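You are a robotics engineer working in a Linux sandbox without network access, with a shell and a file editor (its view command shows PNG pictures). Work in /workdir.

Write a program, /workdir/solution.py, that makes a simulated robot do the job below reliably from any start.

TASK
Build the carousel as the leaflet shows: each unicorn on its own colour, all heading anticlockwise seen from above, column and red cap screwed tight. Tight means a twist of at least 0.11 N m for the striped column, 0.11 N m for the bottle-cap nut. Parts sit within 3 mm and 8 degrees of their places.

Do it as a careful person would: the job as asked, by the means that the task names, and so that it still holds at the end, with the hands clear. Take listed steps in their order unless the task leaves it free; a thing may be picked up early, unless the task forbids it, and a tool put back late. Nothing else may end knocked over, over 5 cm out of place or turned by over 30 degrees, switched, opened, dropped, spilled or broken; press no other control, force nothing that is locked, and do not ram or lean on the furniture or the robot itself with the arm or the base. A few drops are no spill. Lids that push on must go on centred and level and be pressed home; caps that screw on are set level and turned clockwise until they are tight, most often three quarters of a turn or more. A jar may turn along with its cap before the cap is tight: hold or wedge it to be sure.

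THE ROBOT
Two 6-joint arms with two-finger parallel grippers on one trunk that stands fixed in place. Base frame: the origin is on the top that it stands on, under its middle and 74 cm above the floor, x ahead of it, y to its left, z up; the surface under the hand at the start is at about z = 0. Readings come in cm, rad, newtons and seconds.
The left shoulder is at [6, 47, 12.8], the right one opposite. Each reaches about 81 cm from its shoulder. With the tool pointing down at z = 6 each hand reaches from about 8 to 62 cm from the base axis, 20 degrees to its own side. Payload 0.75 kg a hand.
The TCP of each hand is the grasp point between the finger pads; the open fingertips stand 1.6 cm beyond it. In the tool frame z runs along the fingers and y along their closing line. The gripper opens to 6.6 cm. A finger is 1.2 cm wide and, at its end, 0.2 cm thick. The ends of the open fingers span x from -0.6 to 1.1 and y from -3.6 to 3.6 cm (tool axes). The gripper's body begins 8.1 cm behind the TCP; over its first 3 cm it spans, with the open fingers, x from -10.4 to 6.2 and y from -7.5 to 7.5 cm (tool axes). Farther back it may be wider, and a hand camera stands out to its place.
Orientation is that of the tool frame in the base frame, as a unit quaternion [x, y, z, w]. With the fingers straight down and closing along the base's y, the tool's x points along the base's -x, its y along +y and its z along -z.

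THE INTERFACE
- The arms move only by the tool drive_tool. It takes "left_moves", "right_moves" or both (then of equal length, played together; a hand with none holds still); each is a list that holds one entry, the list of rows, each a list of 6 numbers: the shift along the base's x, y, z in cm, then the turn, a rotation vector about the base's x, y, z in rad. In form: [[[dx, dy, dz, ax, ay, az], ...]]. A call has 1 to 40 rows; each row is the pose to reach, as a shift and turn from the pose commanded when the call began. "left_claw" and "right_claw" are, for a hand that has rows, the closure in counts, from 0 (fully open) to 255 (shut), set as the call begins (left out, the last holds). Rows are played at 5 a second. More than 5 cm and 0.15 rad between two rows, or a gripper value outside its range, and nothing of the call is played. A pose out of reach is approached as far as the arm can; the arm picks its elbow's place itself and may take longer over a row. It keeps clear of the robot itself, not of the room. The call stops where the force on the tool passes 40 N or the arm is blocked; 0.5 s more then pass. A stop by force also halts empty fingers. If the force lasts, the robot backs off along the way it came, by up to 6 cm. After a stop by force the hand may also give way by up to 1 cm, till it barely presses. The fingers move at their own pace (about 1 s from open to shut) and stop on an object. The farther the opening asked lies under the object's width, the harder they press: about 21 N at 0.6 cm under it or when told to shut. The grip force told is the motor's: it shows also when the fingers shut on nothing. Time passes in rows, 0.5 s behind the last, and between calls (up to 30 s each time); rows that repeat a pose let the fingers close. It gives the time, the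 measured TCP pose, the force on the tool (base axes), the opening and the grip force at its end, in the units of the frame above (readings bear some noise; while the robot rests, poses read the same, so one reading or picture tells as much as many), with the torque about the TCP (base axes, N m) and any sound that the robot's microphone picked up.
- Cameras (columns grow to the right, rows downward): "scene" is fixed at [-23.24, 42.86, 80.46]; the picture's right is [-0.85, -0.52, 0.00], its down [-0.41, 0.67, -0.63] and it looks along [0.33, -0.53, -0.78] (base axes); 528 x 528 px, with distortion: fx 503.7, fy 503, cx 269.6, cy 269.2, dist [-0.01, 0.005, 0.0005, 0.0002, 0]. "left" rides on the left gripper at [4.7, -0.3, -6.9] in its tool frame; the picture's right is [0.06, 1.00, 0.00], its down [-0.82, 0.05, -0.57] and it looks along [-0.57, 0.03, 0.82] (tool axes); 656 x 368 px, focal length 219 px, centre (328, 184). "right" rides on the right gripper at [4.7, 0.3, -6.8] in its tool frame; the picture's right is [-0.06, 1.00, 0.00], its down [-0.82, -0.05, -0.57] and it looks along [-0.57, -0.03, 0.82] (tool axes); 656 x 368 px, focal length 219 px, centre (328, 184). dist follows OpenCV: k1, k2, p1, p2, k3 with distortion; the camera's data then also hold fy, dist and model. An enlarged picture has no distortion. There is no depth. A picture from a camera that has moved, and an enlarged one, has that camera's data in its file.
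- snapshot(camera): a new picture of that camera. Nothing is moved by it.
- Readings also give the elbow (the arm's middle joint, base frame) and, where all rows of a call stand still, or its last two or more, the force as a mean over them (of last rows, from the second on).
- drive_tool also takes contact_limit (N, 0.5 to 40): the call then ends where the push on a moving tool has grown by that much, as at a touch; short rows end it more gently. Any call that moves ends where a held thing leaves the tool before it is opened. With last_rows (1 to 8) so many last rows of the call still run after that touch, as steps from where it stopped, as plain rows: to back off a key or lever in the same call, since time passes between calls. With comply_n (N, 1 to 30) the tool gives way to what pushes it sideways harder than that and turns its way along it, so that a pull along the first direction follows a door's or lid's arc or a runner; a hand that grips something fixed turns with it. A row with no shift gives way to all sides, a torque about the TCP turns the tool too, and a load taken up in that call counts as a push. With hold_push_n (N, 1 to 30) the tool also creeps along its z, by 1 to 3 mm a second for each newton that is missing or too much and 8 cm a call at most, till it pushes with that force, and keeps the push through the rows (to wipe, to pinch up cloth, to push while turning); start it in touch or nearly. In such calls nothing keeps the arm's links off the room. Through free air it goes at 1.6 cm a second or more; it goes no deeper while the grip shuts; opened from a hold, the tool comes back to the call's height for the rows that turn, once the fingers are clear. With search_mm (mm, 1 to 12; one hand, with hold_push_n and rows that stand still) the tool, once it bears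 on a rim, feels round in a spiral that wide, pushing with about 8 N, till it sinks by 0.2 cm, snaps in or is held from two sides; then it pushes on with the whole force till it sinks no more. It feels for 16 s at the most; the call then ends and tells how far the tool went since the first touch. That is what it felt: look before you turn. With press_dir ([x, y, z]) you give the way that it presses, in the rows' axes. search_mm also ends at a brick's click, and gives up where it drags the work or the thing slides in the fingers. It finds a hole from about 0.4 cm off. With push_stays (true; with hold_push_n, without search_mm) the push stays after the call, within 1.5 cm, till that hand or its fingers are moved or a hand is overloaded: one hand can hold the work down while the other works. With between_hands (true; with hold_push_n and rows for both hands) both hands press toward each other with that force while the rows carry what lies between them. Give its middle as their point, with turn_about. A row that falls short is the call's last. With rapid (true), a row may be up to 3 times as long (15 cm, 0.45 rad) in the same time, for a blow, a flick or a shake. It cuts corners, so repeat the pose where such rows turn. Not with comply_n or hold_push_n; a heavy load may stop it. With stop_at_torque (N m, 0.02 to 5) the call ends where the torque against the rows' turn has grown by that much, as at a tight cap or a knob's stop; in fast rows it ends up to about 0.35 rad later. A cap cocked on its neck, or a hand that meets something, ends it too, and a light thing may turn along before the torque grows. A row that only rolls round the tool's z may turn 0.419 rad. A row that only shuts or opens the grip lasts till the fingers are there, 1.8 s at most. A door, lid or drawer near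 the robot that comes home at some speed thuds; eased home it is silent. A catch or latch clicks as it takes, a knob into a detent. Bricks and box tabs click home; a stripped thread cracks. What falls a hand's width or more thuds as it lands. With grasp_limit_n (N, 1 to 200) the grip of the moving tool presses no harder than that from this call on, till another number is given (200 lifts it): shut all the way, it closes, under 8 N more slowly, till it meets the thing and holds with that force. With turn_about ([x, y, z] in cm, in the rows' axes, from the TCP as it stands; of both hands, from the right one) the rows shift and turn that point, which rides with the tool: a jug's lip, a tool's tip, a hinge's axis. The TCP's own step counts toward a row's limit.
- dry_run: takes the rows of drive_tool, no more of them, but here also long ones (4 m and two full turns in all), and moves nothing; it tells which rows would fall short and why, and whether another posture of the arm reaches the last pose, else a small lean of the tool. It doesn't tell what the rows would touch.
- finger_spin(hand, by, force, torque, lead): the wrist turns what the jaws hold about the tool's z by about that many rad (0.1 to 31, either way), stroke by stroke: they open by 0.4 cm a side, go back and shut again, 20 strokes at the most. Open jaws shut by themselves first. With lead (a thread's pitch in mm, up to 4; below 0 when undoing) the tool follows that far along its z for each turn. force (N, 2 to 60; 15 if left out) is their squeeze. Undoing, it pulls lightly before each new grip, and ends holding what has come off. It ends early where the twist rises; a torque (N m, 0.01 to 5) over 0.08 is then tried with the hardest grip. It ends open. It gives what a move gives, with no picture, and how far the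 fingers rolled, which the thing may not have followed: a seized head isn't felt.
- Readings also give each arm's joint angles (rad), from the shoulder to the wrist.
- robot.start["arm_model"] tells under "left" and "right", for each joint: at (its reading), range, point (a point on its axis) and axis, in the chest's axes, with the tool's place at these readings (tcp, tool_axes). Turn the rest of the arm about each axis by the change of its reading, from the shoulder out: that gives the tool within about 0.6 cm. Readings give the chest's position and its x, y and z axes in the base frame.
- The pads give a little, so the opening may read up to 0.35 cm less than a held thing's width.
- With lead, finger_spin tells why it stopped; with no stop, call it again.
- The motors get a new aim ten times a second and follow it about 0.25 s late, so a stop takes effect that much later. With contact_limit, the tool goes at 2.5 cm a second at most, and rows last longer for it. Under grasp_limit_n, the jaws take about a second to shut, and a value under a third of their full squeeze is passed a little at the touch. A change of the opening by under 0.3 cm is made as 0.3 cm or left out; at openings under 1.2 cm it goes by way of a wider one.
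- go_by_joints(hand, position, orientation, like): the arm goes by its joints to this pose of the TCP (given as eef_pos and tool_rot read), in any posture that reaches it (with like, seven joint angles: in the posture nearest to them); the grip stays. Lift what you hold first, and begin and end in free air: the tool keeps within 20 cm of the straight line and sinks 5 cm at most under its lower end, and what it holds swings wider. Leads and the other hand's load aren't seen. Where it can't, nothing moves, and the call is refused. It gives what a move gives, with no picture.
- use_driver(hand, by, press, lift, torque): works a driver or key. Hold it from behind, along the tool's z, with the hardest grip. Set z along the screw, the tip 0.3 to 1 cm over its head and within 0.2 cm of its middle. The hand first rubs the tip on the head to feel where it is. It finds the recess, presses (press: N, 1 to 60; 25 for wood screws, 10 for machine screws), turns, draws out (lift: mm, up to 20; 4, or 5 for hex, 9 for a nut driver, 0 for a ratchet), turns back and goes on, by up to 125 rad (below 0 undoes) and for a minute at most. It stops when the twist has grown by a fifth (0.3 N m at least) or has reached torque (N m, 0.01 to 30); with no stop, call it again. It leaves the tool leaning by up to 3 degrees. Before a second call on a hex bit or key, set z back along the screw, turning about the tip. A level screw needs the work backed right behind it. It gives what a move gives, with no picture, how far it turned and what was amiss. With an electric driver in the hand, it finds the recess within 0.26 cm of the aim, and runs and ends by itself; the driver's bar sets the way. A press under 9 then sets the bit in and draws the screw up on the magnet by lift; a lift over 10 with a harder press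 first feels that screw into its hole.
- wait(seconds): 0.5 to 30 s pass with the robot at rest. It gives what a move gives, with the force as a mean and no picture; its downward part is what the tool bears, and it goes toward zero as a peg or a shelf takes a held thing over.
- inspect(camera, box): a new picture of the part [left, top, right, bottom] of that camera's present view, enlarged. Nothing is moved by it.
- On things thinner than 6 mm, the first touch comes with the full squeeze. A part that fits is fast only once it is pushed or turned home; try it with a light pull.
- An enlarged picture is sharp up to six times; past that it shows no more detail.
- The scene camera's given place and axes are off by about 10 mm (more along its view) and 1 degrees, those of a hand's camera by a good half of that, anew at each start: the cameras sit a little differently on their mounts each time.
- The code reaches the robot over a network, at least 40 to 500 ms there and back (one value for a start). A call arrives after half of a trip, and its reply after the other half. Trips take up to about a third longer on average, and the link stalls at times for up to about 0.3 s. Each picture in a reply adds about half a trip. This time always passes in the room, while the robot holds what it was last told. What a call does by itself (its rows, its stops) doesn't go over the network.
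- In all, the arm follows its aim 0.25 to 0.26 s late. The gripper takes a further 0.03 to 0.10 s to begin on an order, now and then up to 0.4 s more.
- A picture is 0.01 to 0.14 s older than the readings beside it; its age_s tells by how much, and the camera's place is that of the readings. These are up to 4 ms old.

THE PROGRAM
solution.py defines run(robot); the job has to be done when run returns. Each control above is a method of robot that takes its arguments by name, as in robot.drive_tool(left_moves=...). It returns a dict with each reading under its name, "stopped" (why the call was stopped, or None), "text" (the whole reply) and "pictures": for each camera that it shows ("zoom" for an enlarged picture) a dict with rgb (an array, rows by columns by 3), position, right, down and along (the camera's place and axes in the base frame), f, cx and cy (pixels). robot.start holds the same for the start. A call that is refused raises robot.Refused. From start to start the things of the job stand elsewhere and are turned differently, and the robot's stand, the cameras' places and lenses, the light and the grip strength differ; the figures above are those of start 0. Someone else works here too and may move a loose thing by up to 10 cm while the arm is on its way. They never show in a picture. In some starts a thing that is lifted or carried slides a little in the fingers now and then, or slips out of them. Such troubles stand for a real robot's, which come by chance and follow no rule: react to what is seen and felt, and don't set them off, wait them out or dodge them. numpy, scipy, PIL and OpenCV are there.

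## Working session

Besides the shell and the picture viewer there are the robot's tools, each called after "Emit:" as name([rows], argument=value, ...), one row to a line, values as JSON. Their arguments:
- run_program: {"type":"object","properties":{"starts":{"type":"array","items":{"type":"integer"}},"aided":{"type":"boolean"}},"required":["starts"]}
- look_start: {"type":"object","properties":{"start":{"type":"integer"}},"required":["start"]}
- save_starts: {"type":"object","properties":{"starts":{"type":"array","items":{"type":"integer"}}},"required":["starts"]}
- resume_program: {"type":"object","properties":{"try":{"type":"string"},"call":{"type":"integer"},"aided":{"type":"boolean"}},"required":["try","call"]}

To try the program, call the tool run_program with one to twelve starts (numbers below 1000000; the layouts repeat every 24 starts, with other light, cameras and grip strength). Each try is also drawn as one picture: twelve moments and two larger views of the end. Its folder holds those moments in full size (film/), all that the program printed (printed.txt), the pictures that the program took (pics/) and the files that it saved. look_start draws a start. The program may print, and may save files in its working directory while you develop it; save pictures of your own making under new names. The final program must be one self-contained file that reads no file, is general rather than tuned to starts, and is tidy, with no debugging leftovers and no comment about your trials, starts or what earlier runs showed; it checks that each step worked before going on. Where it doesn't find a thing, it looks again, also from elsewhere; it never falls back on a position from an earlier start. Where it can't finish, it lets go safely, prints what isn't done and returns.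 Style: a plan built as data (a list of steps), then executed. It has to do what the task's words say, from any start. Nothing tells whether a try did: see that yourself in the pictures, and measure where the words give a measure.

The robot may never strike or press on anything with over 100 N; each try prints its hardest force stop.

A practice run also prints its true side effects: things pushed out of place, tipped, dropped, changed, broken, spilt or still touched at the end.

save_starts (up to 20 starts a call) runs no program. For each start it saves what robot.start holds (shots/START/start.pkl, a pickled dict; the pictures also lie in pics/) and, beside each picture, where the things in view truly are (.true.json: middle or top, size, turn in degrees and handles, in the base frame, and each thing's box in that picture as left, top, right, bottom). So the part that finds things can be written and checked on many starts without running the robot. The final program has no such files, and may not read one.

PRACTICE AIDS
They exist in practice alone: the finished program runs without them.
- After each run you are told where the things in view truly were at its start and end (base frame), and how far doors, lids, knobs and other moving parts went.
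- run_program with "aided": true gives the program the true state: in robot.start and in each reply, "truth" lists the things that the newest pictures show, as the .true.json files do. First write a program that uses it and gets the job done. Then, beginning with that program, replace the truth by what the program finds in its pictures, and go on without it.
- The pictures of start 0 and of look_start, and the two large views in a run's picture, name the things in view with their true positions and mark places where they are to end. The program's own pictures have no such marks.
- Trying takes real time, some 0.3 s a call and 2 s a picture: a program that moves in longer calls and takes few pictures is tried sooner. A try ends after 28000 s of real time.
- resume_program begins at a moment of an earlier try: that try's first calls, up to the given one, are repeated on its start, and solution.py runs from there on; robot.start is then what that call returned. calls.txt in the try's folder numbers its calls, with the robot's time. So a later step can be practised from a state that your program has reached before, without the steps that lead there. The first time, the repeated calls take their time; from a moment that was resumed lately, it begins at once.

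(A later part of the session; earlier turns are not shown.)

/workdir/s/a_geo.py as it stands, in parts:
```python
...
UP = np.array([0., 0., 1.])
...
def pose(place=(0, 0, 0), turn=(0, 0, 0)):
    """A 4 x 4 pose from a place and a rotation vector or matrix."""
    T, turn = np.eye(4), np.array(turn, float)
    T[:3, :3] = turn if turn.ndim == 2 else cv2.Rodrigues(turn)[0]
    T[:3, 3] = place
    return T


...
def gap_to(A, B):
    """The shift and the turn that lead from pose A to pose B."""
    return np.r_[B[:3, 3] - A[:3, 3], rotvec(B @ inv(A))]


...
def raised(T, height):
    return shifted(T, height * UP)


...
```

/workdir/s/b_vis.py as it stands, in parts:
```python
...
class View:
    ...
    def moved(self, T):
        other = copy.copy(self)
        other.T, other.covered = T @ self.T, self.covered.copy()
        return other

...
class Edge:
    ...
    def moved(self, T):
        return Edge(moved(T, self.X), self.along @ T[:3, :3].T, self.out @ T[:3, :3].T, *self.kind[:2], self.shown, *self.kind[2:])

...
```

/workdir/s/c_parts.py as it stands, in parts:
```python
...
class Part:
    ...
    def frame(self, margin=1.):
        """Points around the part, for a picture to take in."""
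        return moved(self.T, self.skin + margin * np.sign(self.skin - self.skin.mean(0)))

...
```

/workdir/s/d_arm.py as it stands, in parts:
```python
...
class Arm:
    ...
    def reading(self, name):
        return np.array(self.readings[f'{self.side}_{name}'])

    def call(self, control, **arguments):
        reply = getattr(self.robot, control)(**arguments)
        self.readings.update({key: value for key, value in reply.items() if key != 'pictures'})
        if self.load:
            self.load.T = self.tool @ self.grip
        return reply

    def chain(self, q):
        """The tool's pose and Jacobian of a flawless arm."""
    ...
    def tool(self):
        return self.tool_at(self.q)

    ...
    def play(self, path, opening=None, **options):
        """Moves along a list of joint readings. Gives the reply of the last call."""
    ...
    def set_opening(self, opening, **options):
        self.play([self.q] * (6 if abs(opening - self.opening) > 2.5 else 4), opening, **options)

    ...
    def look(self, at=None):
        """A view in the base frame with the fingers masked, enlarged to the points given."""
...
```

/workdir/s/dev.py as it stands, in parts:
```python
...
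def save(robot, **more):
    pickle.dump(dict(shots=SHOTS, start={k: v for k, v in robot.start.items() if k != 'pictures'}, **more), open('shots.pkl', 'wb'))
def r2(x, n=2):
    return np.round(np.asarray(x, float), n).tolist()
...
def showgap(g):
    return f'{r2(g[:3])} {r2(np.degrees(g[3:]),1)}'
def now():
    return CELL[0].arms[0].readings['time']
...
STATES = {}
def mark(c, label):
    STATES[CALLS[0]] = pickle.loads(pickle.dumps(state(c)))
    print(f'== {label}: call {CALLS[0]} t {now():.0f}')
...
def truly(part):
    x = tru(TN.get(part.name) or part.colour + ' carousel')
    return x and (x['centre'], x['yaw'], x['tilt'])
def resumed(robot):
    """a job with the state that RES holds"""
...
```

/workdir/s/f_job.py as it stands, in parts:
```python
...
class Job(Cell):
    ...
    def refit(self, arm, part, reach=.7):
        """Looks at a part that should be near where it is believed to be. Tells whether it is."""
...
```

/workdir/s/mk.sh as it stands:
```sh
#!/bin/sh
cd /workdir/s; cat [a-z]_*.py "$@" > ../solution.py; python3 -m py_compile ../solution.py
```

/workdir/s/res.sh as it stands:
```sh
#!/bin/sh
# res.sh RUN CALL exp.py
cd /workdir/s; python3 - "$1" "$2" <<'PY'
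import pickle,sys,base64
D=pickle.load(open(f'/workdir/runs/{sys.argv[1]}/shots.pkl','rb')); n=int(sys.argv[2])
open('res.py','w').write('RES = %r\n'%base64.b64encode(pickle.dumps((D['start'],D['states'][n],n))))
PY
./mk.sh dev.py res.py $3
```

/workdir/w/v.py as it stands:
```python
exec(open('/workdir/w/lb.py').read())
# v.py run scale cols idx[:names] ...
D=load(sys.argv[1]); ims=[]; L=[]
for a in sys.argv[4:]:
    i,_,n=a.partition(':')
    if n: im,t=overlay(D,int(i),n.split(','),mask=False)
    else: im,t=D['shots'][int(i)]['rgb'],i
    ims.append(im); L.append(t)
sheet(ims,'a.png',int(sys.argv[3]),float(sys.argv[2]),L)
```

View /workdir/w/a.png

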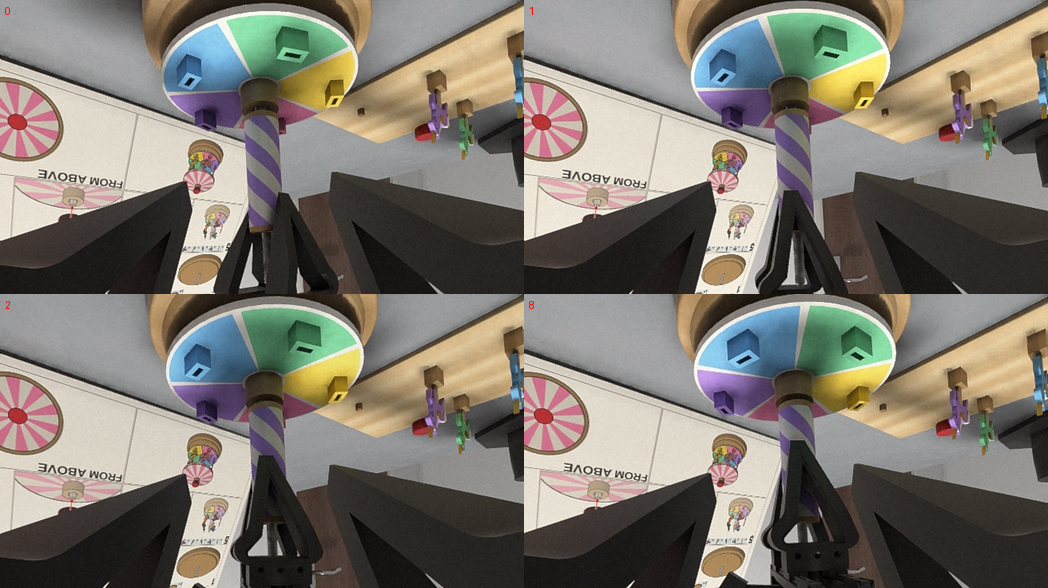

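```bash
cd /workdir/s; cat > exp6.py <<'EOF'
def roll(arm, to, step=.4, **options):
    q = arm.q
    n = int(abs(to - q[5]) / step) + 1
    return arm.play([np.r_[q[:5], a] for a in np.linspace(q[5], to, n + 1)[1:]], **options)
def run(robot):
    c, robot = resumed(robot)
    try:
        arm, w, part = c.arms[0], c.arms[1], c.column
        def peek(tag, look=True):
            if look: c.look(w, np.concatenate([c.base.frame(.5), part.frame(.5)]))
            print(f'{now():.0f}', tag, r2(arm.tool[:3, 3]), r2(arm.q[5]), r2(arm.reading('wrist_force'), 0), arm.reading('wrist_torque')[2], *([truly(part), truly(c.deck)[1], truly(c.base)[:2]] if look else []))
        arm.load = None
        q0 = arm.q
        for k in range(7):
            r = roll(arm, -2.8, stop_at_torque=.2)
            peek(f'roll {(r["stopped"] or "")[:60]}')
            arm.set_opening(3.8)
            roll(arm, 2.8)
            arm.play([np.r_[q0[:5], 2.8]] * 2)
            arm.set_opening(0)
            peek('shut', False)
            mark(c, 'stroke')
    except Exception:
        traceback.print_exc()
    save(robot, states=STATES)
EOF
./res.sh 014_start5 163 exp6.py
```

```text
(no output)
```

Emit:
resume_program(try="014_start5", call=163, aided=true)

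```text
start 5: the program ran to its end; ended at 480 s after 42 calls; force stops 0; side effects: uc column is still touched; picture: runs/016_start5/film.png
truly, at the start (base frame, cm): carousel base middle [20.3, -2.3, 3.8], turned -42.0 degrees; wooden spacer middle [17.1, 22.8, 1.3], turned -81.0 degrees; carousel deck middle [4.9, -23.8, 1.6], turned 95.0 degrees; pink carousel unicorn middle [7.9, 24.0, 4.2], turned -90.0 degrees; yellow carousel unicorn middle [1.9, 24.0, 4.2], turned -90.0 degrees; green carousel unicorn middle [13.9, 24.0, 4.2], turned -90.0 degrees; blue carousel unicorn middle [7.9, 15.0, 4.2], turned -90.0 degrees; purple carousel unicorn middle [13.9, 15.0, 4.2], turned -90.0 degrees; striped canopy middle [22.2, -27.0, 3.0], turned 89.0 degrees; striped column middle [22.0, 15.0, 6.8], turned 90.0 degrees; bottle-cap nut middle [19.3, 27.7, 1.3], turned 121.0 degrees; carousel leaflet middle [45.5, -6.5, 13.3], turned -96.0 degrees; rider board middle [12.5, 19.5, 1.1], turned -90.0 degrees; canopy board middle [13.4, -26.9, 0.3], turned -91.0 degrees
truly, at the end (base frame, cm): carousel base middle [20.2, -1.3, 3.8], turned -173.0 degrees; carousel deck middle [20.4, -1.3, 5.4], turned 6.0 degrees; pink carousel unicorn middle [7.7, 24.3, 4.2], turned -89.0 degrees; yellow carousel unicorn middle [1.7, 24.2, 4.2], turned -89.0 degrees; green carousel unicorn middle [13.7, 24.4, 4.2], turned -89.0 degrees; blue carousel unicorn middle [7.8, 15.3, 4.2], turned -89.0 degrees; purple carousel unicorn middle [13.8, 15.4, 4.2], turned -89.0 degrees; striped canopy middle [22.2, -27.0, 3.0], turned 89.0 degrees; striped column middle [20.2, -1.3, 13.2], turned 31.0 degrees; bottle-cap nut middle [18.9, 28.2, 1.3], turned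 122.0 degrees; canopy board middle [13.4, -26.9, 0.3], turned -91.0 degrees; carousel leaflet middle [45.5, -6.5, 13.3], turned -96.0 degrees; rider board middle [12.2, 19.9, 1.1], turned -89.0 degrees
386 roll  [20.4, -1.69, 14.95] -2.79 [-7.0, 25.0, -12.0] 0.06 ([20.1, -1.6, 13.8], -145.0, 3) 46.0 ([19.8, -1.1, 4.4], -144.0)
396 shut [20.67, -1.78, 14.41] 2.81 [2.0, -8.0, 0.0] -0.02
== stroke: call 169 t 396
400 roll  [20.91, -1.89, 14.31] -2.77 [7.0, -25.0, 2.0] 0.02 ([20.5, -1.6, 13.5], -60.0, 2) 162.0 ([20.7, -1.3, 4.1], -25.0)
410 shut [20.51, -1.71, 14.41] 2.81 [4.0, -10.0, 1.0] -0.03
== stroke: call 175 t 410
414 roll  [20.61, -1.75, 14.41] -2.78 [8.0, -24.0, 4.0] 0.04 ([20.0, -1.3, 13.3], -18.0, 1) -88.0 ([20.2, -1.1, 4.0], 88.0)
424 shut [20.31, -1.86, 14.32] 2.81 [5.0, -23.0, 3.0] -0.01
== stroke: call 181 t 424
426 roll stopped in row 4 (left hand): the held thing left the tool;  [19.38, -1.96, 15.05] 1.92 [1.0, -10.0, 6.0] 0.03 ([20.9, -0.7, 13.4], -39.0, 2) -93.0 ([20.6, -0.6, 4.1], 83.0)
435 shut [20.4, -2.05, 15.01] 2.8 [1.0, -3.0, 3.0] 0.0
== stroke: call 187 t 435
439 roll  [19.9, -2.01, 14.43] -2.78 [-6.0, 11.0, -2.0] 0.13 ([21.0, 0.3, 13.5], -17.0, 3) -99.0 ([20.6, 0.3, 4.2], 76.0)
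451 shut [20.25, -1.87, 14.26] 2.81 [2.0, 1.0, 0.0] -0.07
== stroke: call 193 t 451
455 roll  [19.36, -2.27, 14.1] -2.78 [2.0, -19.0, 9.0] 0.06 ([22.2, -3.4, 14.4], -59.0, 12) -116.0 ([20.8, -2.2, 5.3], 61.0)
466 shut [20.21, -1.81, 14.59] 2.81 [2.0, -6.0, -0.0] -0.02
== stroke: call 199 t 466
469 roll  [20.54, -1.88, 14.46] -2.77 [7.0, -23.0, 4.0] -0.01 ([20.1, -1.5, 13.3], 32.0, 1) 6.0 ([20.2, -1.4, 4.0], -173.0)
480 shut [20.35, -1.78, 14.39] 2.81 [3.0, -11.0, 0.0] -0.01
== stroke: call 205 t 480
```

```bash
cd /workdir; cat s/exp2.py s/exp3.py; ls old old/* | head -30; cat w/t11.py w/t12.py | head -60
```

```text
def run(robot):
    rd = dict(robot.start)
    a = Arm(robot, rd, 'left')
    cmd = [a.q]
    def send(path, **k):
        S = a.chain(cmd[0])[0]
        r = a.call('drive_tool', left_moves=[[gap_to(S, a.chain(q)[0]).tolist() for q in path]], **k); cmd[0] = path[-1]
        return r
    def rep(tag):
        q = a.reading('joint angles')[JOINTS]
        tau = a.chain(q)[1].T @ np.r_[a.reading('wrist_force') / 100, a.reading('wrist_torque')]
        print(tag, np.round((cmd[0] - q0) * 1000).astype(int), np.round((q - q0) * 1000).astype(int), r2(tau), r2(gap_to(a.chain(cmd[0])[0], a.tool)[:3]))
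    H = hand_pose((14, 2, 14), -90, 30); q0 = a.solve(H); print(q0)
    p = a.swing(cmd[0], a.solve(hand_pose((14, 20, 24), -90, 10))); send(p)
    send(a.swing(cmd[0], q0)); rep('went')
    x = 0
    for d in [.4] + [.04] * 12 + [-.08] * 10:
        x += d; send([a.solve(shifted(H, [x, 0, 0]), q0)] * 4); rep('x %.2f' % x)
    for j in (3, 5, 4, 2, 1):
        send([q0] * 2)
        u = 0
        for d in [.02] + [.004] * 4 + [-.004] * 8:
            u += d; send([q0 + np.eye(6)[j] * u] * 4); rep('j%d' % j)
def run(robot):
    c = Cell(robot)
    tb = [x for x in robot.start['truth'] if 'carousel base' in x['name']]
    try:
        t = time.process_time()
        S = c.calibrate()
        print('n', len(S), 'miss', r2(c.adjust(S), 1), 'base', r2(c.base.place), tb and tb[0]['centre'], 'cpu %.0f' % (time.process_time() - t), c.arms[0].readings['time'])
        for a in c.arms:
            print(r2(np.degrees(a.flaws), 1))
        for a in c.arms:
            c.survey(a)
    except Exception:
        traceback.print_exc()
    save(robot, flaws=[a.flaws for a in c.arms])
old:
w

old/w:
a.png
c1.py
c2.py
c3.py
c4.py
cal.py
lay.py
ld.py
lib0.py
m0.png
m1.png
m2.png
m3.png
mont.py
shapes.py
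t.py
vis.py
exec(open('lb.py').read())
def hsv(c): return cv2.cvtColor(np.array(c,np.float32).reshape(-1,1,3),cv2.COLOR_RGB2HSV)[:,0]
for d in sorted(glob.glob('/workdir/runs/011_*')):
    d=os.path.basename(d); D=load2(d); c=cell_of(D)
    for side in ('left','right'):
        px=[];wood=[]
        for s in D['shots']:
            if s['tag']=='calibrate' and s['side']==side:
                v=view_of(s)
                for L,X in ((px,rings(60,(9.5,0),(10.5,0))),(wood,rings(30,(3,3),(5,3)))):
                    uv=v.project(moved(D['base'],X)); ok=v.sees(uv); L.append(v.image[v.pixels(uv)][ok])
        g=np.median(np.concatenate(px)/np.concatenate(px).mean(1,keepdims=True),0); w=np.concatenate(wood)
        txt=f'{d[4:]} {side} table {r2(g)} v{np.median(np.concatenate(px)):.0f} wood {r2(np.median(hsv(w),0)[:2])}->{r2(np.median(hsv(w/g),0)[:2])}'
        for p in c.unicorns:
            T,tr=true_pose(D,p)
            if (T[1,3]>0)!=(side=='left'): continue
            cols=[]
            for s in D['shots']:
                if s['tag']=='survey' and s['side']==side:
                    v=view_of(s)
                    if abs(unit(v.eye(T))[1])<.3: continue
                    uv=v.project(moved(T,p.spots[0][0][:5])); cols.append(v.image[v.pixels(uv)][v.sees(uv)])
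            cols=np.concatenate(cols) if cols else []
            if len(cols): txt+=f' {p.colour[0:2]} '+'%.0f,%.2f'%tuple(np.median(hsv(cols),0)[:2])+'>%.0f,%.2f'%tuple(np.median(hsv(cols/g),0)[:2])
        print(txt)
exec(open('lb.py').read())
def hsv(c): return cv2.cvtColor(np.array(c,np.float32).reshape(-1,1,3),cv2.COLOR_RGB2HSV)[:,0]
allpx=[]
for d in sorted(glob.glob('/workdir/runs/011_*')):
    d=os.path.basename(d); D=load2(d)
    if 'balanced' not in D:
      for side in ('left','right'):
        px=[]
        for s in D['shots']:
            if s['tag']=='calibrate' and s['side']==side:
                v=view_of(s); uv=v.project(moved(D['base'],rings(60,(9.5,0),(10.5,0)))); px.append(v.image[v.pixels(uv)][v.sees(uv)])
        px=np.concatenate(px); g=np.median(px/px.mean(1,keepdims=True),0)
        for s in D['shots']:
            if s['side']==side: s['rgb']=(s['rgb']/g).clip(0,255).astype(np.uint8)
      D['balanced']=1; pickle.dump(D,open(f'/workdir/runs/{d}/shots2.pkl','wb'))
    for s in D['shots']:
        if s['tag']=='survey':
            im=cv2.GaussianBlur(s['rgb'].astype(np.float32),(0,0),.8); gr=norm(np.concatenate([cv2.Sobel(im,-1,1,0),cv2.Sobel(im,-1,0,1)],2))
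            ok=(gr<40)&(im.max(2)>45); allpx.append(hsv(im[ok][::3]))
P=np.concatenate(allpx); P=P[P[:,1]>.08]
H,_,_=np.histogram2d((P[:,0]+50)%360-50,P[:,1],bins=(240,80),range=((-50,310),(0,1)))
im=cv2.applyColorMap((np.log(H.T[::-1]+1)/np.log(H.max())*255).astype(np.uint8),cv2.COLORMAP_TURBO); im=cv2.resize(im,(1200,400),interpolation=cv2.INTER_NEAREST)
for h in range(-40,310,10):
    x=int((h+50)*1200/360); cv2.line(im,(x,390),(x,400),(255,255,255)); cv2.putText(im,str(h),(x-10,386),0,.33,(255,255,255))
for s in range(1,10): cv2.putText(im,'-.%d'%s,(0,404-40*s),0,.35,(255,255,255))
cv2.imwrite('a.png',im)
```

```bash
cd /workdir; grep -l "^went" runs/*/printed.txt; cat $(grep -l "^went" runs/*/printed.txt | tail -1) | head -52 | tr -s ' ' | cut -c1-150
```

```text
runs/009_start1/printed.txt
runs/010_start1/printed.txt
[ 1.3460008 0.06964497 1.87745656 0.17582085 0.69035919 -0.33253958]
went [0 0 0 0 0 0] [ -9 -11 22 18 10 -18] [-0.14, 1.19, 4.7, -0.4, 2.72, -0.05] [0.02, 0.77, -0.42]
x 0.40 [-11 3 -4 8 3 -15] [-14 -4 17 26 5 -32] [0.66, 0.7, 4.65, -0.15, 2.72, -0.02] [-0.19, 0.55, -0.44]
x 0.44 [-12 3 -4 9 3 -17] [-14 -4 15 26 5 -32] [0.65, 0.78, 4.33, -0.14, 2.41, -0.05] [-0.21, 0.52, -0.41]
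x 0.48 [-13 3 -4 9 3 -18] [-14 -2 13 26 5 -32] [0.52, 1.15, 5.08, -0.19, 2.69, -0.02] [-0.24, 0.44, -0.36]
x 0.52 [-14 4 -5 10 3 -20] [-16 -2 11 26 5 -34] [1.0, 0.47, 3.65, -0.0, 1.96, -0.03] [-0.2, 0.41, -0.31]
x 0.56 [-15 4 -5 11 4 -21] [-18 -2 10 28 6 -35] [0.34, 1.55, 4.83, -0.31, 2.25, -0.09] [-0.19, 0.41, -0.28]
x 0.60 [-16 4 -5 12 4 -23] [-20 0 10 30 6 -39] [0.77, 0.52, 3.72, -0.09, 2.01, -0.04] [-0.13, 0.37, -0.28]
x 0.64 [-17 5 -6 12 4 -24] [-20 0 8 30 6 -39] [0.86, 0.58, 3.82, -0.09, 2.07, -0.06] [-0.15, 0.34, -0.26]
x 0.68 [-18 5 -6 13 4 -26] [-21 2 6 30 6 -41] [0.74, 0.9, 4.01, -0.11, 1.86, -0.04] [-0.14, 0.34, -0.29]
x 0.72 [-19 5 -7 14 5 -27] [-21 2 6 30 6 -41] [0.63, 0.82, 3.57, -0.14, 1.68, -0.07] [-0.17, 0.31, -0.27]
x 0.76 [-21 5 -7 15 5 -29] [-23 2 4 30 8 -41] [1.07, 0.44, 3.12, 0.02, 1.67, -0.06] [-0.2, 0.29, -0.25]
x 0.80 [-22 6 -7 16 5 -30] [-25 2 4 32 8 -44] [0.68, 0.11, 2.44, -0.03, 1.31, -0.03] [-0.15, 0.28, -0.23]
x 0.84 [-23 6 -8 16 6 -32] [-25 2 3 32 8 -44] [0.56, 0.01, 2.01, -0.05, 1.09, -0.04] [-0.18, 0.27, -0.23]
x 0.88 [-24 6 -8 17 6 -33] [-25 3 3 32 8 -44] [0.49, -0.08, 1.67, -0.1, 0.91, -0.09] [-0.21, 0.26, -0.23]
x 0.80 [-22 6 -7 16 5 -30] [-25 3 3 32 8 -44] [0.77, 0.0, 1.41, 0.04, 0.77, -0.06] [-0.13, 0.26, -0.22]
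x 0.72 [-19 5 -7 14 5 -27] [-25 3 3 32 8 -44] [-0.21, -0.23, 1.13, -0.1, 0.6, 0.01] [-0.05, 0.25, -0.23]
x 0.64 [-17 5 -6 12 4 -24] [-25 3 1 32 8 -44] [0.08, -0.05, 0.9, 0.02, 0.45, 0.03] [0.03, 0.25, -0.23]
x 0.56 [-15 4 -5 11 4 -21] [-21 3 1 30 8 -41] [-0.33, -0.19, 0.96, -0.1, 0.54, 0.01] [0.01, 0.22, -0.22]
x 0.48 [-13 3 -4 9 3 -18] [-21 3 1 30 8 -41] [-0.3, -0.81, 0.62, -0.03, 0.53, 0.06] [0.08, 0.21, -0.23]
x 0.40 [-11 3 -4 8 3 -15] [-13 3 1 18 6 -27] [-0.39, -0.97, -0.82, -0.01, 0.08, 0.01] [-0.09, 0.18, -0.26]
x 0.32 [ -9 2 -3 6 2 -12] [-13 3 3 16 6 -27] [-0.35, -0.89, -0.75, 0.04, 0.06, 0.06] [-0.02, 0.17, -0.28]
x 0.24 [-6 2 -2 5 2 -9] [ -9 3 3 14 6 -21] [-0.41, -1.0, -1.36, 0.0, -0.39, -0.0] [-0.01, 0.15, -0.28]
x 0.16 [-4 1 -1 3 1 -6] [ -7 3 3 12 5 -20] [-0.28, -0.77, -1.17, 0.03, -0.27, 0.01] [-0.01, 0.16, -0.32]
x 0.08 [-2 1 -1 2 1 -3] [ -6 3 3 12 5 -16] [-0.53, -1.49, -1.94, -0.02, -0.51, -0.01] [0.0, 0.15, -0.32]
j3 [ 0 0 0 20 0 0] [ 0 3 4 23 5 -4] [-0.25, -0.43, -0.28, -0.12, 0.02, -0.05] [-0.04, 0.13, -0.37]
j3 [ 0 0 0 24 0 0] [ 0 5 4 30 5 -7] [0.07, -0.69, -1.08, 0.01, -0.27, -0.05] [-0.08, 0.14, -0.38]
j3 [ 0 0 0 28 0 0] [ 0 5 4 37 5 -11] [0.22, -0.84, -0.16, -0.03, 0.28, -0.05] [-0.13, 0.13, -0.4]
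j3 [ 0 0 0 32 0 0] [ 0 5 4 44 5 -13] [0.22, -0.23, 0.22, -0.02, 0.31, -0.04] [-0.15, 0.12, -0.4]
j3 [ 0 0 0 36 0 0] [ 0 5 4 44 3 -11] [0.04, -1.17, -2.04, -0.03, -0.63, -0.14] [-0.1, 0.14, -0.43]
j3 [ 0 0 0 32 0 0] [ -2 5 6 46 -2 -14] [-0.14, -1.45, -2.16, 0.03, -0.58, -0.05] [-0.11, 0.06, -0.38]
j3 [ 0 0 0 28 0 0] [ -2 5 6 39 -2 -14] [0.14, -0.75, -2.12, 0.29, -0.82, 0.06] [-0.07, 0.08, -0.42]
j3 [ 0 0 0 24 0 0] [ -2 5 8 39 -2 -14] [-0.76, -0.81, -2.01, -0.01, -0.84, 0.04] [-0.12, 0.09, -0.43]
j3 [ 0 0 0 20 0 0] [ -2 5 8 32 -4 -13] [0.12, -0.06, -0.32, 0.1, -0.23, 0.01] [-0.1, 0.1, -0.46]
j3 [ 0 0 0 16 0 0] [ -2 5 8 32 -2 -14] [0.25, -0.59, -0.93, 0.13, -0.37, -0.02] [-0.11, 0.11, -0.46]
j3 [ 0 0 0 12 0 0] [ -2 5 8 26 -2 -14] [-0.4, -0.34, -0.56, -0.03, -0.31, 0.02] [-0.09, 0.11, -0.48]
j3 [0 0 0 8 0 0] [ -2 5 8 18 -2 -11] [-0.08, -0.36, -0.64, 0.06, -0.28, 0.02] [-0.03, 0.14, -0.47]
j3 [0 0 0 4 0 0] [ -2 5 8 18 -2 -11] [0.07, -0.7, -0.97, 0.08, -0.36, 0.01] [-0.09, 0.13, -0.47]
j5 [ 0 0 0 0 0 20] [-2 5 8 7 -1 12] [-0.14, 0.47, 1.53, -0.2, 0.55, -0.05] [-0.06, 0.17, -0.52]
j5 [ 0 0 0 0 0 24] [-2 5 8 7 -1 12] [-0.1, -0.33, 0.54, -0.1, 0.22, -0.02] [-0.06, 0.17, -0.52]
j5 [ 0 0 0 0 0 28] [-2 5 8 7 -1 19] [-0.21, -0.1, 0.13, -0.12, 0.12, -0.04] [-0.07, 0.16, -0.51]
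j5 [ 0 0 0 0 0 32] [-2 5 8 7 -1 19] [-0.03, 0.29, 0.02, -0.1, -0.22, -0.07] [-0.07, 0.16, -0.52]
j5 [ 0 0 0 0 0 36] [-2 5 8 7 -1 24] [0.07, 0.05, -0.34, -0.07, -0.31, -0.08] [-0.07, 0.17, -0.52]
j5 [ 0 0 0 0 0 32] [-2 5 8 7 -1 26] [-0.51, -0.19, 0.16, -0.23, 0.18, -0.05] [-0.07, 0.17, -0.52]
j5 [ 0 0 0 0 0 28] [-2 5 8 9 -4 26] [-0.55, -1.06, -1.9, -0.04, -0.57, -0.02] [-0.06, 0.12, -0.5]
j5 [ 0 0 0 0 0 24] [ 0 5 10 6 -4 22] [-0.34, -0.6, -1.29, 0.1, -0.7, 0.1] [-0.04, 0.14, -0.53]
j5 [ 0 0 0 0 0 20] [ 0 5 10 6 -4 22] [-0.2, -0.17, -0.68, 0.11, -0.43, 0.09] [-0.05, 0.15, -0.54]
j5 [ 0 0 0 0 0 16] [ 0 5 10 6 -4 22] [-0.31, -0.14, -0.82, 0.08, -0.51, 0.1] [-0.06, 0.16, -0.55]
j5 [ 0 0 0 0 0 12] [ 0 5 10 6 -1 7] [0.59, 0.94, 2.46, -0.04, 0.96, -0.05] [-0.1, 0.22, -0.58]
j5 [0 0 0 0 0 8] [0 5 8 6 1 7] [0.14, 0.6, 1.94, -0.13, 0.74, -0.04] [-0.1, 0.2, -0.56]
j5 [0 0 0 0 0 4] [ -2 5 8 14 -1 -11] [0.08, -1.01, -1.53, 0.01, -0.32, -0.07] [-0.15, 0.17, -0.55]
j4 [ 0 0 0 0 20 0] [-2 5 10 11 15 -9] [0.08, 0.15, 0.79, 0.06, 0.17, 0.05] [-0.07, 0.11, -0.49]
```

```bash
cd /workdir/s; cat > exp6.py <<'EOF'
def run(robot):
    c, robot = resumed(robot)
    try:
        arm, w, part = c.arms[0], c.arms[1], c.column
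        arm.load = None
        arm.set_opening(6.6)
        q0 = arm.q
        A = arm.chain(q0)[0]
        def rep(tag, A):
            print(f'{now():.0f}', tag, showgap(gap_to(A, arm.chain(arm.q)[0])), r2(arm.q[5]), r2(arm.reading('wrist_force'), 0), arm.reading('wrist_torque'))
        rep('open', A)
        r = arm.call('go_by_joints', hand='left', position=A[:3, 3].tolist(), orientation=Rotation.from_matrix(A[:3, :3]).as_quat().tolist(), like=arm.reading('joint angles').tolist())
        print(r['stopped'], [k for k in r if 'left_' not in k and 'right_' not in k])
        rep('gbj', A)
        arm.call('wait', seconds=5); rep('wait', A)
        axis = A[:3, 2]
        def roll(a):
            n = int(abs(a) / .4) + 1
            arm.call('drive_tool', left_moves=[[[0, 0, 0, *(axis * a * (i + 1) / n)] for i in range(n)]])
        tot = 0
        for a in (2.4, -1.4, -1.4, -1.4, -1.2, 5.4, -5.4, 5.4, -5.4, 2.7):
            roll(a); tot += a
            rep(f'roll {a}', A @ pose(turn=(0, 0, tot)))
        arm.call('wait', seconds=10); rep('wait', A @ pose(turn=(0, 0, tot)))
    except Exception:
        traceback.print_exc()
    save(robot, states=STATES)
EOF
./res.sh 014_start5 163 exp6.py
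```

```text
(no output)
```

Emit:
resume_program(try="014_start5", call=163)

```text
start 5: the program ran to its end; ended at 431 s after 14 calls; force stops 0; side effects: none; picture: runs/017_start5/film.png
truly, at the start (base frame, cm): carousel base middle [20.3, -2.3, 3.8], turned -42.0 degrees; wooden spacer middle [17.1, 22.8, 1.3], turned -81.0 degrees; carousel deck middle [4.9, -23.8, 1.6], turned 95.0 degrees; pink carousel unicorn middle [7.9, 24.0, 4.2], turned -90.0 degrees; yellow carousel unicorn middle [1.9, 24.0, 4.2], turned -90.0 degrees; green carousel unicorn middle [13.9, 24.0, 4.2], turned -90.0 degrees; blue carousel unicorn middle [7.9, 15.0, 4.2], turned -90.0 degrees; purple carousel unicorn middle [13.9, 15.0, 4.2], turned -90.0 degrees; striped canopy middle [22.2, -27.0, 3.0], turned 89.0 degrees; striped column middle [22.0, 15.0, 6.8], turned 90.0 degrees; bottle-cap nut middle [19.3, 27.7, 1.3], turned 121.0 degrees; carousel leaflet middle [45.5, -6.5, 13.3], turned -96.0 degrees; rider board middle [12.5, 19.5, 1.1], turned -90.0 degrees; canopy board middle [13.4, -26.9, 0.3], turned -91.0 degrees
truly, at the end (base frame, cm): carousel base middle [20.3, -2.2, 3.8], turned -42.0 degrees; carousel deck middle [20.3, -2.2, 5.4], turned 148.0 degrees; pink carousel unicorn middle [7.7, 24.3, 4.2], turned -89.0 degrees; yellow carousel unicorn middle [1.7, 24.2, 4.2], turned -89.0 degrees; green carousel unicorn middle [13.7, 24.4, 4.2], turned -89.0 degrees; blue carousel unicorn middle [7.8, 15.3, 4.2], turned -89.0 degrees; purple carousel unicorn middle [13.8, 15.4, 4.2], turned -89.0 degrees; striped canopy middle [22.2, -27.0, 3.0], turned 89.0 degrees; striped column middle [20.3, -2.2, 13.2], turned -1.0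 degrees; bottle-cap nut middle [18.9, 28.2, 1.3], turned 122.0 degrees; canopy board middle [13.4, -26.9, 0.3], turned -91.0 degrees; carousel leaflet middle [45.5, -6.5, 13.3], turned -96.0 degrees; rider board middle [12.2, 19.9, 1.1], turned -89.0 degrees
386 open [0.0, 0.0, 0.0] [0.0, 0.0, 0.0] -0.27 [2.0, -3.0, -1.0] [-0.14  0.06 -0.05]
None ['stopped', 'text', 'time', 'chest position', 'chest axes', 'pictures']
387 gbj [0.02, 0.01, -0.38] [0.4, 0.1, 0.0] -0.27 [-1.0, 5.0, 1.0] [-0.15 -0.03  0.01]
393 wait [-0.03, 0.07, -0.53] [0.7, 0.2, -0.0] -0.27 [-2.0, 5.0, 1.0] [-0.1   0.01 -0.02]
395 roll 2.4 [0.01, 0.05, -0.66] [0.8, 0.2, 0.8] -2.66 [-1.0, 4.0, 0.0] [-0.08 -0.11 -0.04]
397 roll -1.4 [-0.02, 0.11, -0.73] [1.0, 0.3, -0.7] -1.28 [-6.0, 20.0, -5.0] [-0.31 -0.14  0.  ]
399 roll -1.4 [-0.03, 0.1, -0.83] [1.0, 0.3, -0.7] 0.12 [-2.0, 5.0, -1.0] [-0.29 -0.12 -0.01]
401 roll -1.4 [-0.06, 0.08, -0.87] [1.0, 0.4, -0.7] 1.52 [-4.0, 10.0, -2.0] [-0.31 -0.11 -0.01]
402 roll -1.2 [-0.03, 0.05, -0.88] [1.0, 0.3, -0.3] 2.72 [-0.0, 5.0, -0.0] [-0.08  0.04  0.01]
406 roll 5.4 [-0.02, 0.11, -0.84] [1.2, 0.4, 0.9] -2.66 [-1.0, 4.0, -1.0] [ 0.23  0.14 -0.01]
410 roll -5.4 [-0.06, 0.04, -0.92] [1.0, 0.3, -0.3] 2.72 [1.0, -2.0, 2.0] [ 0.12  0.11 -0.06]
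414 roll 5.4 [-0.06, 0.07, -0.93] [1.2, 0.4, 0.9] -2.65 [2.0, -6.0, 3.0] [0.34 0.17 0.02]
418 roll -5.4 [-0.06, 0.07, -0.96] [1.2, 0.3, -0.1] 2.73 [-1.0, 2.0, 0.0] [-0.07  0.05 -0.03]
420 roll 2.7 [-0.05, 0.13, -0.97] [1.3, 0.3, 0.8] 0.04 [0.0, -2.0, 2.0] [0.1  0.13 0.  ]
431 wait [-0.07, 0.14, -1.04] [1.4, 0.3, 0.3] 0.03 [-0.0, 0.0, 1.0] [0.09 0.07 0.  ]
```

```bash
cd /workdir/s; cat > exp6.py <<'EOF'
def run(robot):
    c, robot = resumed(robot)
    try:
        arm, w, part = c.arms[0], c.arms[1], c.column
        def peek(tag, look=True):
            if look: c.look(w, np.concatenate([c.base.frame(.5), part.frame(.5)]))
            print(f'{now():.0f}', tag, r2(arm.tool[:3, 3]), r2(arm.q[5]), r2(arm.reading('wrist_force'), 0), arm.reading('wrist_torque')[2], *([truly(part), truly(c.deck)[1], truly(c.base)[:2]] if look else []))
        arm.load = None
        arm.set_opening(6.6)
        aim = [arm.chain(arm.q + [0, -.02, 0, 0, 0, 0] if 0 else arm.q)[0]]
        A = aim[0]
        arm.call('go_by_joints', hand='left', position=A[:3, 3].tolist(), orientation=Rotation.from_matrix(A[:3, :3]).as_quat().tolist(), like=arm.reading('joint angles').tolist())
        def send(poses, **o):
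            r = arm.call('drive_tool', left_moves=[[gap_to(aim[0], T).tolist() for T in poses]], **o); aim[0] = poses[-1]; return r
        def roll(to, **o):
            a = arm.q[5] - to
            n = int(abs(a) / .4) + 1
            return send([aim[0] @ pose(turn=(0, 0, a * (i + 1) / n)) for i in range(n)], **o)
        def centre():
            T = arm.tool
            shift = moved(part.T, [0, 0, 7.6]) - T[:3, 3]
            turn = np.cross(T[:3, 2], -UP)
            send([pose(aim[0][:3, 3] + shift, pose(turn=turn)[:3, :3] @ aim[0][:3, :3])] * 3)
            print('  centre', r2(shift), r2(np.degrees(turn), 1))
        part.T = pose(c.base.place + [0, 0, 7.0])
        roll(2.8)
        for k in range(3):
            arm.call('wait', seconds=8)
            centre()
        arm.call('wait', seconds=8)
        c.refit(arm, part, .4)
        centre()
        for k in range(7):
            arm.set_opening(0)
            mark(c, 'stroke')
            r = roll(-2.8, stop_at_torque=.2)
            peek(f'roll {(r["stopped"] or "")[:60]}')
            arm.set_opening(4)
            roll(2.8)
            part.T = pose(part.place - [0, 0, .1])
            centre()
    except Exception:
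        traceback.print_exc()
    save(robot, states=STATES)
EOF
./res.sh 014_start5 163 exp6.py
```

```text
(no output)
```

Emit:
resume_program(try="014_start5", call=163, aided=true)

```text
start 5: the program ran to its end; ended at 535 s after 54 calls; force stops 0; side effects: none; picture: runs/018_start5/film.png
truly, at the start (base frame, cm): carousel base middle [20.3, -2.3, 3.8], turned -42.0 degrees; wooden spacer middle [17.1, 22.8, 1.3], turned -81.0 degrees; carousel deck middle [4.9, -23.8, 1.6], turned 95.0 degrees; pink carousel unicorn middle [7.9, 24.0, 4.2], turned -90.0 degrees; yellow carousel unicorn middle [1.9, 24.0, 4.2], turned -90.0 degrees; green carousel unicorn middle [13.9, 24.0, 4.2], turned -90.0 degrees; blue carousel unicorn middle [7.9, 15.0, 4.2], turned -90.0 degrees; purple carousel unicorn middle [13.9, 15.0, 4.2], turned -90.0 degrees; striped canopy middle [22.2, -27.0, 3.0], turned 89.0 degrees; striped column middle [22.0, 15.0, 6.8], turned 90.0 degrees; bottle-cap nut middle [19.3, 27.7, 1.3], turned 121.0 degrees; carousel leaflet middle [45.5, -6.5, 13.3], turned -96.0 degrees; rider board middle [12.5, 19.5, 1.1], turned -90.0 degrees; canopy board middle [13.4, -26.9, 0.3], turned -91.0 degrees
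truly, at the end (base frame, cm): carousel base middle [20.2, -1.9, 3.8], turned -127.0 degrees; carousel deck middle [20.3, -1.9, 5.4], turned 52.0 degrees; pink carousel unicorn middle [7.7, 24.3, 4.2], turned -89.0 degrees; yellow carousel unicorn middle [1.7, 24.2, 4.2], turned -89.0 degrees; green carousel unicorn middle [13.7, 24.4, 4.2], turned -89.0 degrees; blue carousel unicorn middle [7.8, 15.3, 4.2], turned -89.0 degrees; purple carousel unicorn middle [13.8, 15.4, 4.2], turned -89.0 degrees; striped canopy middle [22.2, -27.0, 3.0], turned 89.0 degrees; striped column middle [20.2, -1.9, 12.7], turned -81.0 degrees; bottle-cap nut middle [18.9, 28.2, 1.3], turned 122.0 degrees; canopy board middle [13.4, -26.9, 0.3], turned -91.0 degrees; carousel leaflet middle [45.5, -6.5, 13.3], turned -96.0 degrees; rider board middle [12.2, 19.9, 1.1], turned -89.0 degrees
  centre [0.16, -0.15, 1.04] [-0.8, 0.5, 0.0]
  centre [0.02, -0.07, 0.33] [-0.4, -0.1, 0.0]
  centre [-0.02, 0.08, 0.09] [-0.1, -0.0, 0.0]
430 refit column False [#0 sh 0.50 sup 72 d [-0.04, -0.08, 0.04] [0.7, -0.4, 0.0]]
  centre [-0.01, 0.04, 0.1] [-0.2, -0.1, 0.0]
== stroke: call 176 t 435
439 roll  [20.58, -1.88, 14.53] -2.79 [-1.0, 2.0, 0.0] 0.05 ([20.4, -2.1, 13.2], 40.0, 0) 94.0 ([20.4, -2.1, 3.8], -95.0)
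  centre [0.07, -0.03, 0.19] [-0.3, 0.1, 0.0]
== stroke: call 182 t 450
454 roll  [20.63, -1.79, 14.5] -2.79 [-4.0, 12.0, -3.0] 0.02 ([20.4, -2.0, 13.2], 79.0, 0) -116.0 ([20.4, -1.9, 3.9], 57.0)
  centre [-0.04, -0.04, -0.05] [-0.1, -0.1, 0.0]
== stroke: call 188 t 464
468 roll  [20.57, -1.91, 14.5] -2.78 [-1.0, 4.0, -0.0] 0.02 ([20.2, -1.9, 13.0], 119.0, 0) 45.0 ([20.2, -1.9, 3.8], -137.0)
  centre [-0.02, -0.02, -0.07] [0.0, -0.0, 0.0]
== stroke: call 194 t 479
483 roll  [20.6, -1.96, 14.67] -2.79 [3.0, -8.0, 1.0] 0.0 ([20.3, -2.0, 13.0], 159.0, 0) -38.0 ([20.3, -1.9, 3.8], 141.0)
  centre [-0.01, 0.06, -0.3] [0.3, 0.0, -0.0]
== stroke: call 200 t 494
498 roll  [20.59, -1.85, 14.35] -2.79 [-0.0, 1.0, 0.0] 0.05 ([20.3, -1.9, 12.9], -161.0, 0) -144.0 ([20.3, -1.9, 3.9], 34.0)
  centre [-0.01, 0.01, -0.28] [0.1, 0.1, -0.0]
== stroke: call 206 t 509
512 roll  [20.63, -1.87, 14.28] -2.78 [-1.0, 7.0, 1.0] 0.05 ([20.3, -1.8, 12.8], -121.0, 0) 159.0 ([20.3, -1.8, 3.8], -21.0)
  centre [0.0, -0.1, -0.08] [-0.1, 0.0, 0.0]
== stroke: call 212 t 523
527 roll  [20.58, -1.96, 14.21] -2.78 [-1.0, 2.0, 0.0] 0.22 ([20.2, -1.9, 12.7], -81.0, 0) 52.0 ([20.2, -1.9, 3.8], -127.0)
  centre [0.03, 0.04, -0.09] [0.2, -0.0, 0.0]
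```

```bash
cd /workdir/s; python3 - <<'EOF'
s=open('exp6.py').read()
a=s.index("        for k in range(7):"); b=s.index("    except")
s=s[:a]+'''        for k in range(7):
            arm.set_opening(0)
            send([raised(aim[0], -.75), raised(aim[0], -1.5), raised(aim[0], -1.5)])
            if k == 5:
                for j in range(16):
                    r = roll(arm.q[5] - .2)
                    peek(f'step {(r["stopped"] or "")[:60]} {r.get("sound", "")}', j % 2)
                print(r['text'][-300:])
                break
            r = roll(-2.6, stop_at_torque=.2)
            peek(f'roll {(r["stopped"] or "")[:60]}')
            send([raised(aim[0], .75), raised(aim[0], 1.5), raised(aim[0], 1.5)])
            arm.set_opening(4)
            roll(2.8)
            part.T = pose(part.place - [0, 0, .1])
            centre()
'''+s[b:]
open('exp6.py','w').write(s)
EOF
./res.sh 014_start5 163 exp6.py
```

```text
(no output)
```

Emit:
resume_program(try="014_start5", call=163, aided=true)

```text
start 5: the program ran to its end; ended at 553 s after 78 calls; force stops 0; side effects: none; picture: runs/019_start5/film.png
truly, at the start (base frame, cm): carousel base middle [20.3, -2.3, 3.8], turned -42.0 degrees; wooden spacer middle [17.1, 22.8, 1.3], turned -81.0 degrees; carousel deck middle [4.9, -23.8, 1.6], turned 95.0 degrees; pink carousel unicorn middle [7.9, 24.0, 4.2], turned -90.0 degrees; yellow carousel unicorn middle [1.9, 24.0, 4.2], turned -90.0 degrees; green carousel unicorn middle [13.9, 24.0, 4.2], turned -90.0 degrees; blue carousel unicorn middle [7.9, 15.0, 4.2], turned -90.0 degrees; purple carousel unicorn middle [13.9, 15.0, 4.2], turned -90.0 degrees; striped canopy middle [22.2, -27.0, 3.0], turned 89.0 degrees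; striped column middle [22.0, 15.0, 6.8], turned 90.0 degrees; bottle-cap nut middle [19.3, 27.7, 1.3], turned 121.0 degrees; carousel leaflet middle [45.5, -6.5, 13.3], turned -96.0 degrees; rider board middle [12.5, 19.5, 1.1], turned -90.0 degrees; canopy board middle [13.4, -26.9, 0.3], turned -91.0 degrees
truly, at the end (base frame, cm): carousel base middle [24.0, 0.5, 3.8], turned -36.0 degrees; carousel deck middle [24.0, 0.6, 5.4], turned 113.0 degrees; pink carousel unicorn middle [7.7, 24.3, 4.2], turned -89.0 degrees; yellow carousel unicorn middle [1.7, 24.2, 4.2], turned -89.0 degrees; green carousel unicorn middle [13.7, 24.4, 4.2], turned -89.0 degrees; blue carousel unicorn middle [7.8, 15.3, 4.2], turned -89.0 degrees; purple carousel unicorn middle [13.8, 15.4, 4.2], turned -89.0 degrees; striped canopy middle [22.2, -27.0, 3.0], turned 89.0 degrees; striped column middle [24.0, 0.5, 13.0], turned -56.0 degrees; bottle-cap nut middle [18.9, 28.2, 1.3], turned 122.0 degrees; canopy board middle [13.4, -26.9, 0.3], turned -91.0 degrees; carousel leaflet middle [45.5, -6.5, 13.3], turned -96.0 degrees; rider board middle [12.2, 19.9, 1.1], turned -89.0 degrees
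 roll  [21.1, -2.27, 14.54] -2.59 [-2.0, 9.0, 3.0] 0.04 ([20.7, -2.3, 13.1], 103.0, 0) 142.0 ([20.7, -2.4, 3.9], -49.0)
  centre [0.04, 0.0, -0.32] [0.4, 0.0, -0.0]
478 roll stopped in row 13 (left hand): the held thing left the tool; [21.46, -2.0, 14.05] -1.91 [4.0, -7.0, 3.0] 0.01 ([18.7, -3.1, 14.4], -94.0, 14) 116.0 ([20.9, -3.4, 5.6], -70.0)
  centre [-1.06, 0.16, -0.71] [0.0, -2.0, 0.0]
496 roll  [20.17, -1.98, 12.35] -2.58 [2.0, -7.0, -4.0] 0.0 ([23.9, -0.4, 13.0], -58.0, 0) 142.0 ([23.9, -0.4, 3.8], -42.0)
  centre [0.28, -0.04, -0.08] [-0.2, -0.1, 0.0]
514 roll  [20.51, -1.99, 12.19] -2.59 [3.0, -9.0, -2.0] 0.02 ([24.1, 0.3, 13.0], -54.0, 0) 114.0 ([24.1, 0.3, 3.8], -36.0)
  centre [0.05, 0.01, 0.43] [-0.6, -0.2, 0.0]
530 step   [20.58, -2.05, 13.2] 2.6 [0.0, -6.0, -1.0] 0.01
531 step   [20.55, -1.94, 13.54] 2.4 [-5.0, 14.0, -7.0] 0.02 ([24.0, 0.5, 13.0], -56.0, 0) 113.0 ([24.0, 0.5, 3.8], -36.0)
533 step   [20.6, -1.91, 13.74] 2.2 [-2.0, 12.0, -6.0] 0.04
534 step   [20.58, -1.9, 14.0] 1.99 [-5.0, 20.0, -6.0] 0.02 ([24.0, 0.5, 13.0], -56.0, 0) 113.0 ([24.0, 0.5, 3.8], -36.0)
536 step   [20.59, -1.87, 14.04] 1.8 [-1.0, 6.0, -1.0] -0.01
537 step   [20.65, -1.86, 14.03] 1.6 [-3.0, 9.0, -2.0] 0.05 ([24.0, 0.5, 13.0], -56.0, 0) 113.0 ([24.0, 0.5, 3.8], -36.0)
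539 step   [20.6, -1.76, 14.13] 1.4 [-2.0, 7.0, -0.0] -0.01
540 step   [20.67, -1.83, 14.22] 1.21 [-6.0, 21.0, -6.0] 0.02 ([24.0, 0.5, 13.0], -56.0, 0) 113.0 ([24.0, 0.5, 3.8], -36.0)
542 step   [20.68, -1.91, 14.23] 1.01 [2.0, -4.0, 4.0] 0.03
543 step   [20.67, -1.88, 14.22] 0.81 [0.0, 2.0, 2.0] 0.01 ([24.0, 0.5, 13.0], -56.0, 0) 113.0 ([24.0, 0.5, 3.8], -36.0)
545 step   [20.76, -1.93, 14.06] 0.62 [3.0, -10.0, 4.0] 0.0
546 step   [20.73, -1.95, 14.05] 0.42 [2.0, -6.0, 3.0] 0.0 ([24.0, 0.5, 13.0], -56.0, 0) 113.0 ([24.0, 0.5, 3.8], -36.0)
548 step   [20.74, -1.95, 13.99] 0.22 [3.0, -12.0, 4.0] 0.03
549 step   [20.75, -1.98, 13.87] 0.02 [3.0, -13.0, 5.0] 0.06 ([24.0, 0.5, 13.0], -56.0, 0) 113.0 ([24.0, 0.5, 3.8], -36.0)
551 step   [20.77, -2.05, 13.61] -0.17 [3.0, -9.0, 4.0] -0.02
552 step   [20.77, -2.02, 13.3] -0.37 [5.0, -19.0, 5.0] 0.07 ([24.0, 0.5, 13.0], -56.0, 0) 113.0 ([24.0, 0.5, 3.8], -36.0)
g: 4.37
right_grasp_force: 0.0
right_joint angles: [1.887, -0.175, 0.0, 2.299, -1.216, 0.908, 1.833]
right_elbow: [5.79, -46.41, 43.4]
left joints allow a turn about the tool's z of: [2.618, -3.316]
chest position: [-0.01, -0.01, 12.79]
chest axes: [[1.0, 0.0, 0.0], [0.0, 1.0, 0.0], [0.0, 0.0, 1.0]]
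```

```bash
cd /workdir; head -12 runs/019_start5/printed.txt | cut -c1-200;  python3 w/v.py 019_start5 .8 2 1 2 3 4
```

```text
  centre [0.16, -0.15, 1.04] [-0.8, 0.5, 0.0]
  centre [0.03, -0.06, 0.51] [-0.4, -0.0, 0.0]
  centre [-0.02, 0.12, -0.18] [0.0, 0.1, -0.0]
430 refit column True [#0 sh 0.52 sup 75 d [-0.04, -0.14, -0.03] [0.7, -0.3, 0.0]]
  centre [-0.08, -0.26, 0.15] [-0.4, -0.0, 0.0]
441 roll  [20.6, -2.15, 14.3] -2.59 [-2.0, 10.0, 1.0] 0.0 ([20.4, -2.3, 13.1], 55.0, 0) 147.0 ([20.4, -2.3, 3.8], -43.0)
  centre [0.06, 0.02, -0.16] [0.2, -0.0, 0.0]
458 roll  [21.1, -2.27, 14.54] -2.59 [-2.0, 9.0, 3.0] 0.04 ([20.7, -2.3, 13.1], 103.0, 0) 142.0 ([20.7, -2.4, 3.9], -49.0)
  centre [0.04, 0.0, -0.32] [0.4, 0.0, -0.0]
478 roll stopped in row 13 (left hand): the held thing left the tool; [21.46, -2.0, 14.05] -1.91 [4.0, -7.0, 3.0] 0.01 ([18.7, -3.1, 14.4], -94.0, 14) 116.0 ([20.9, -3.4, 5.6], -70.0)
  centre [-1.06, 0.16, -0.71] [0.0, -2.0, 0.0]
496 roll  [20.17, -1.98, 12.35] -2.58 [2.0, -7.0, -4.0] 0.0 ([23.9, -0.4, 13.0], -58.0, 0) 142.0 ([23.9, -0.4, 3.8], -42.0)
```

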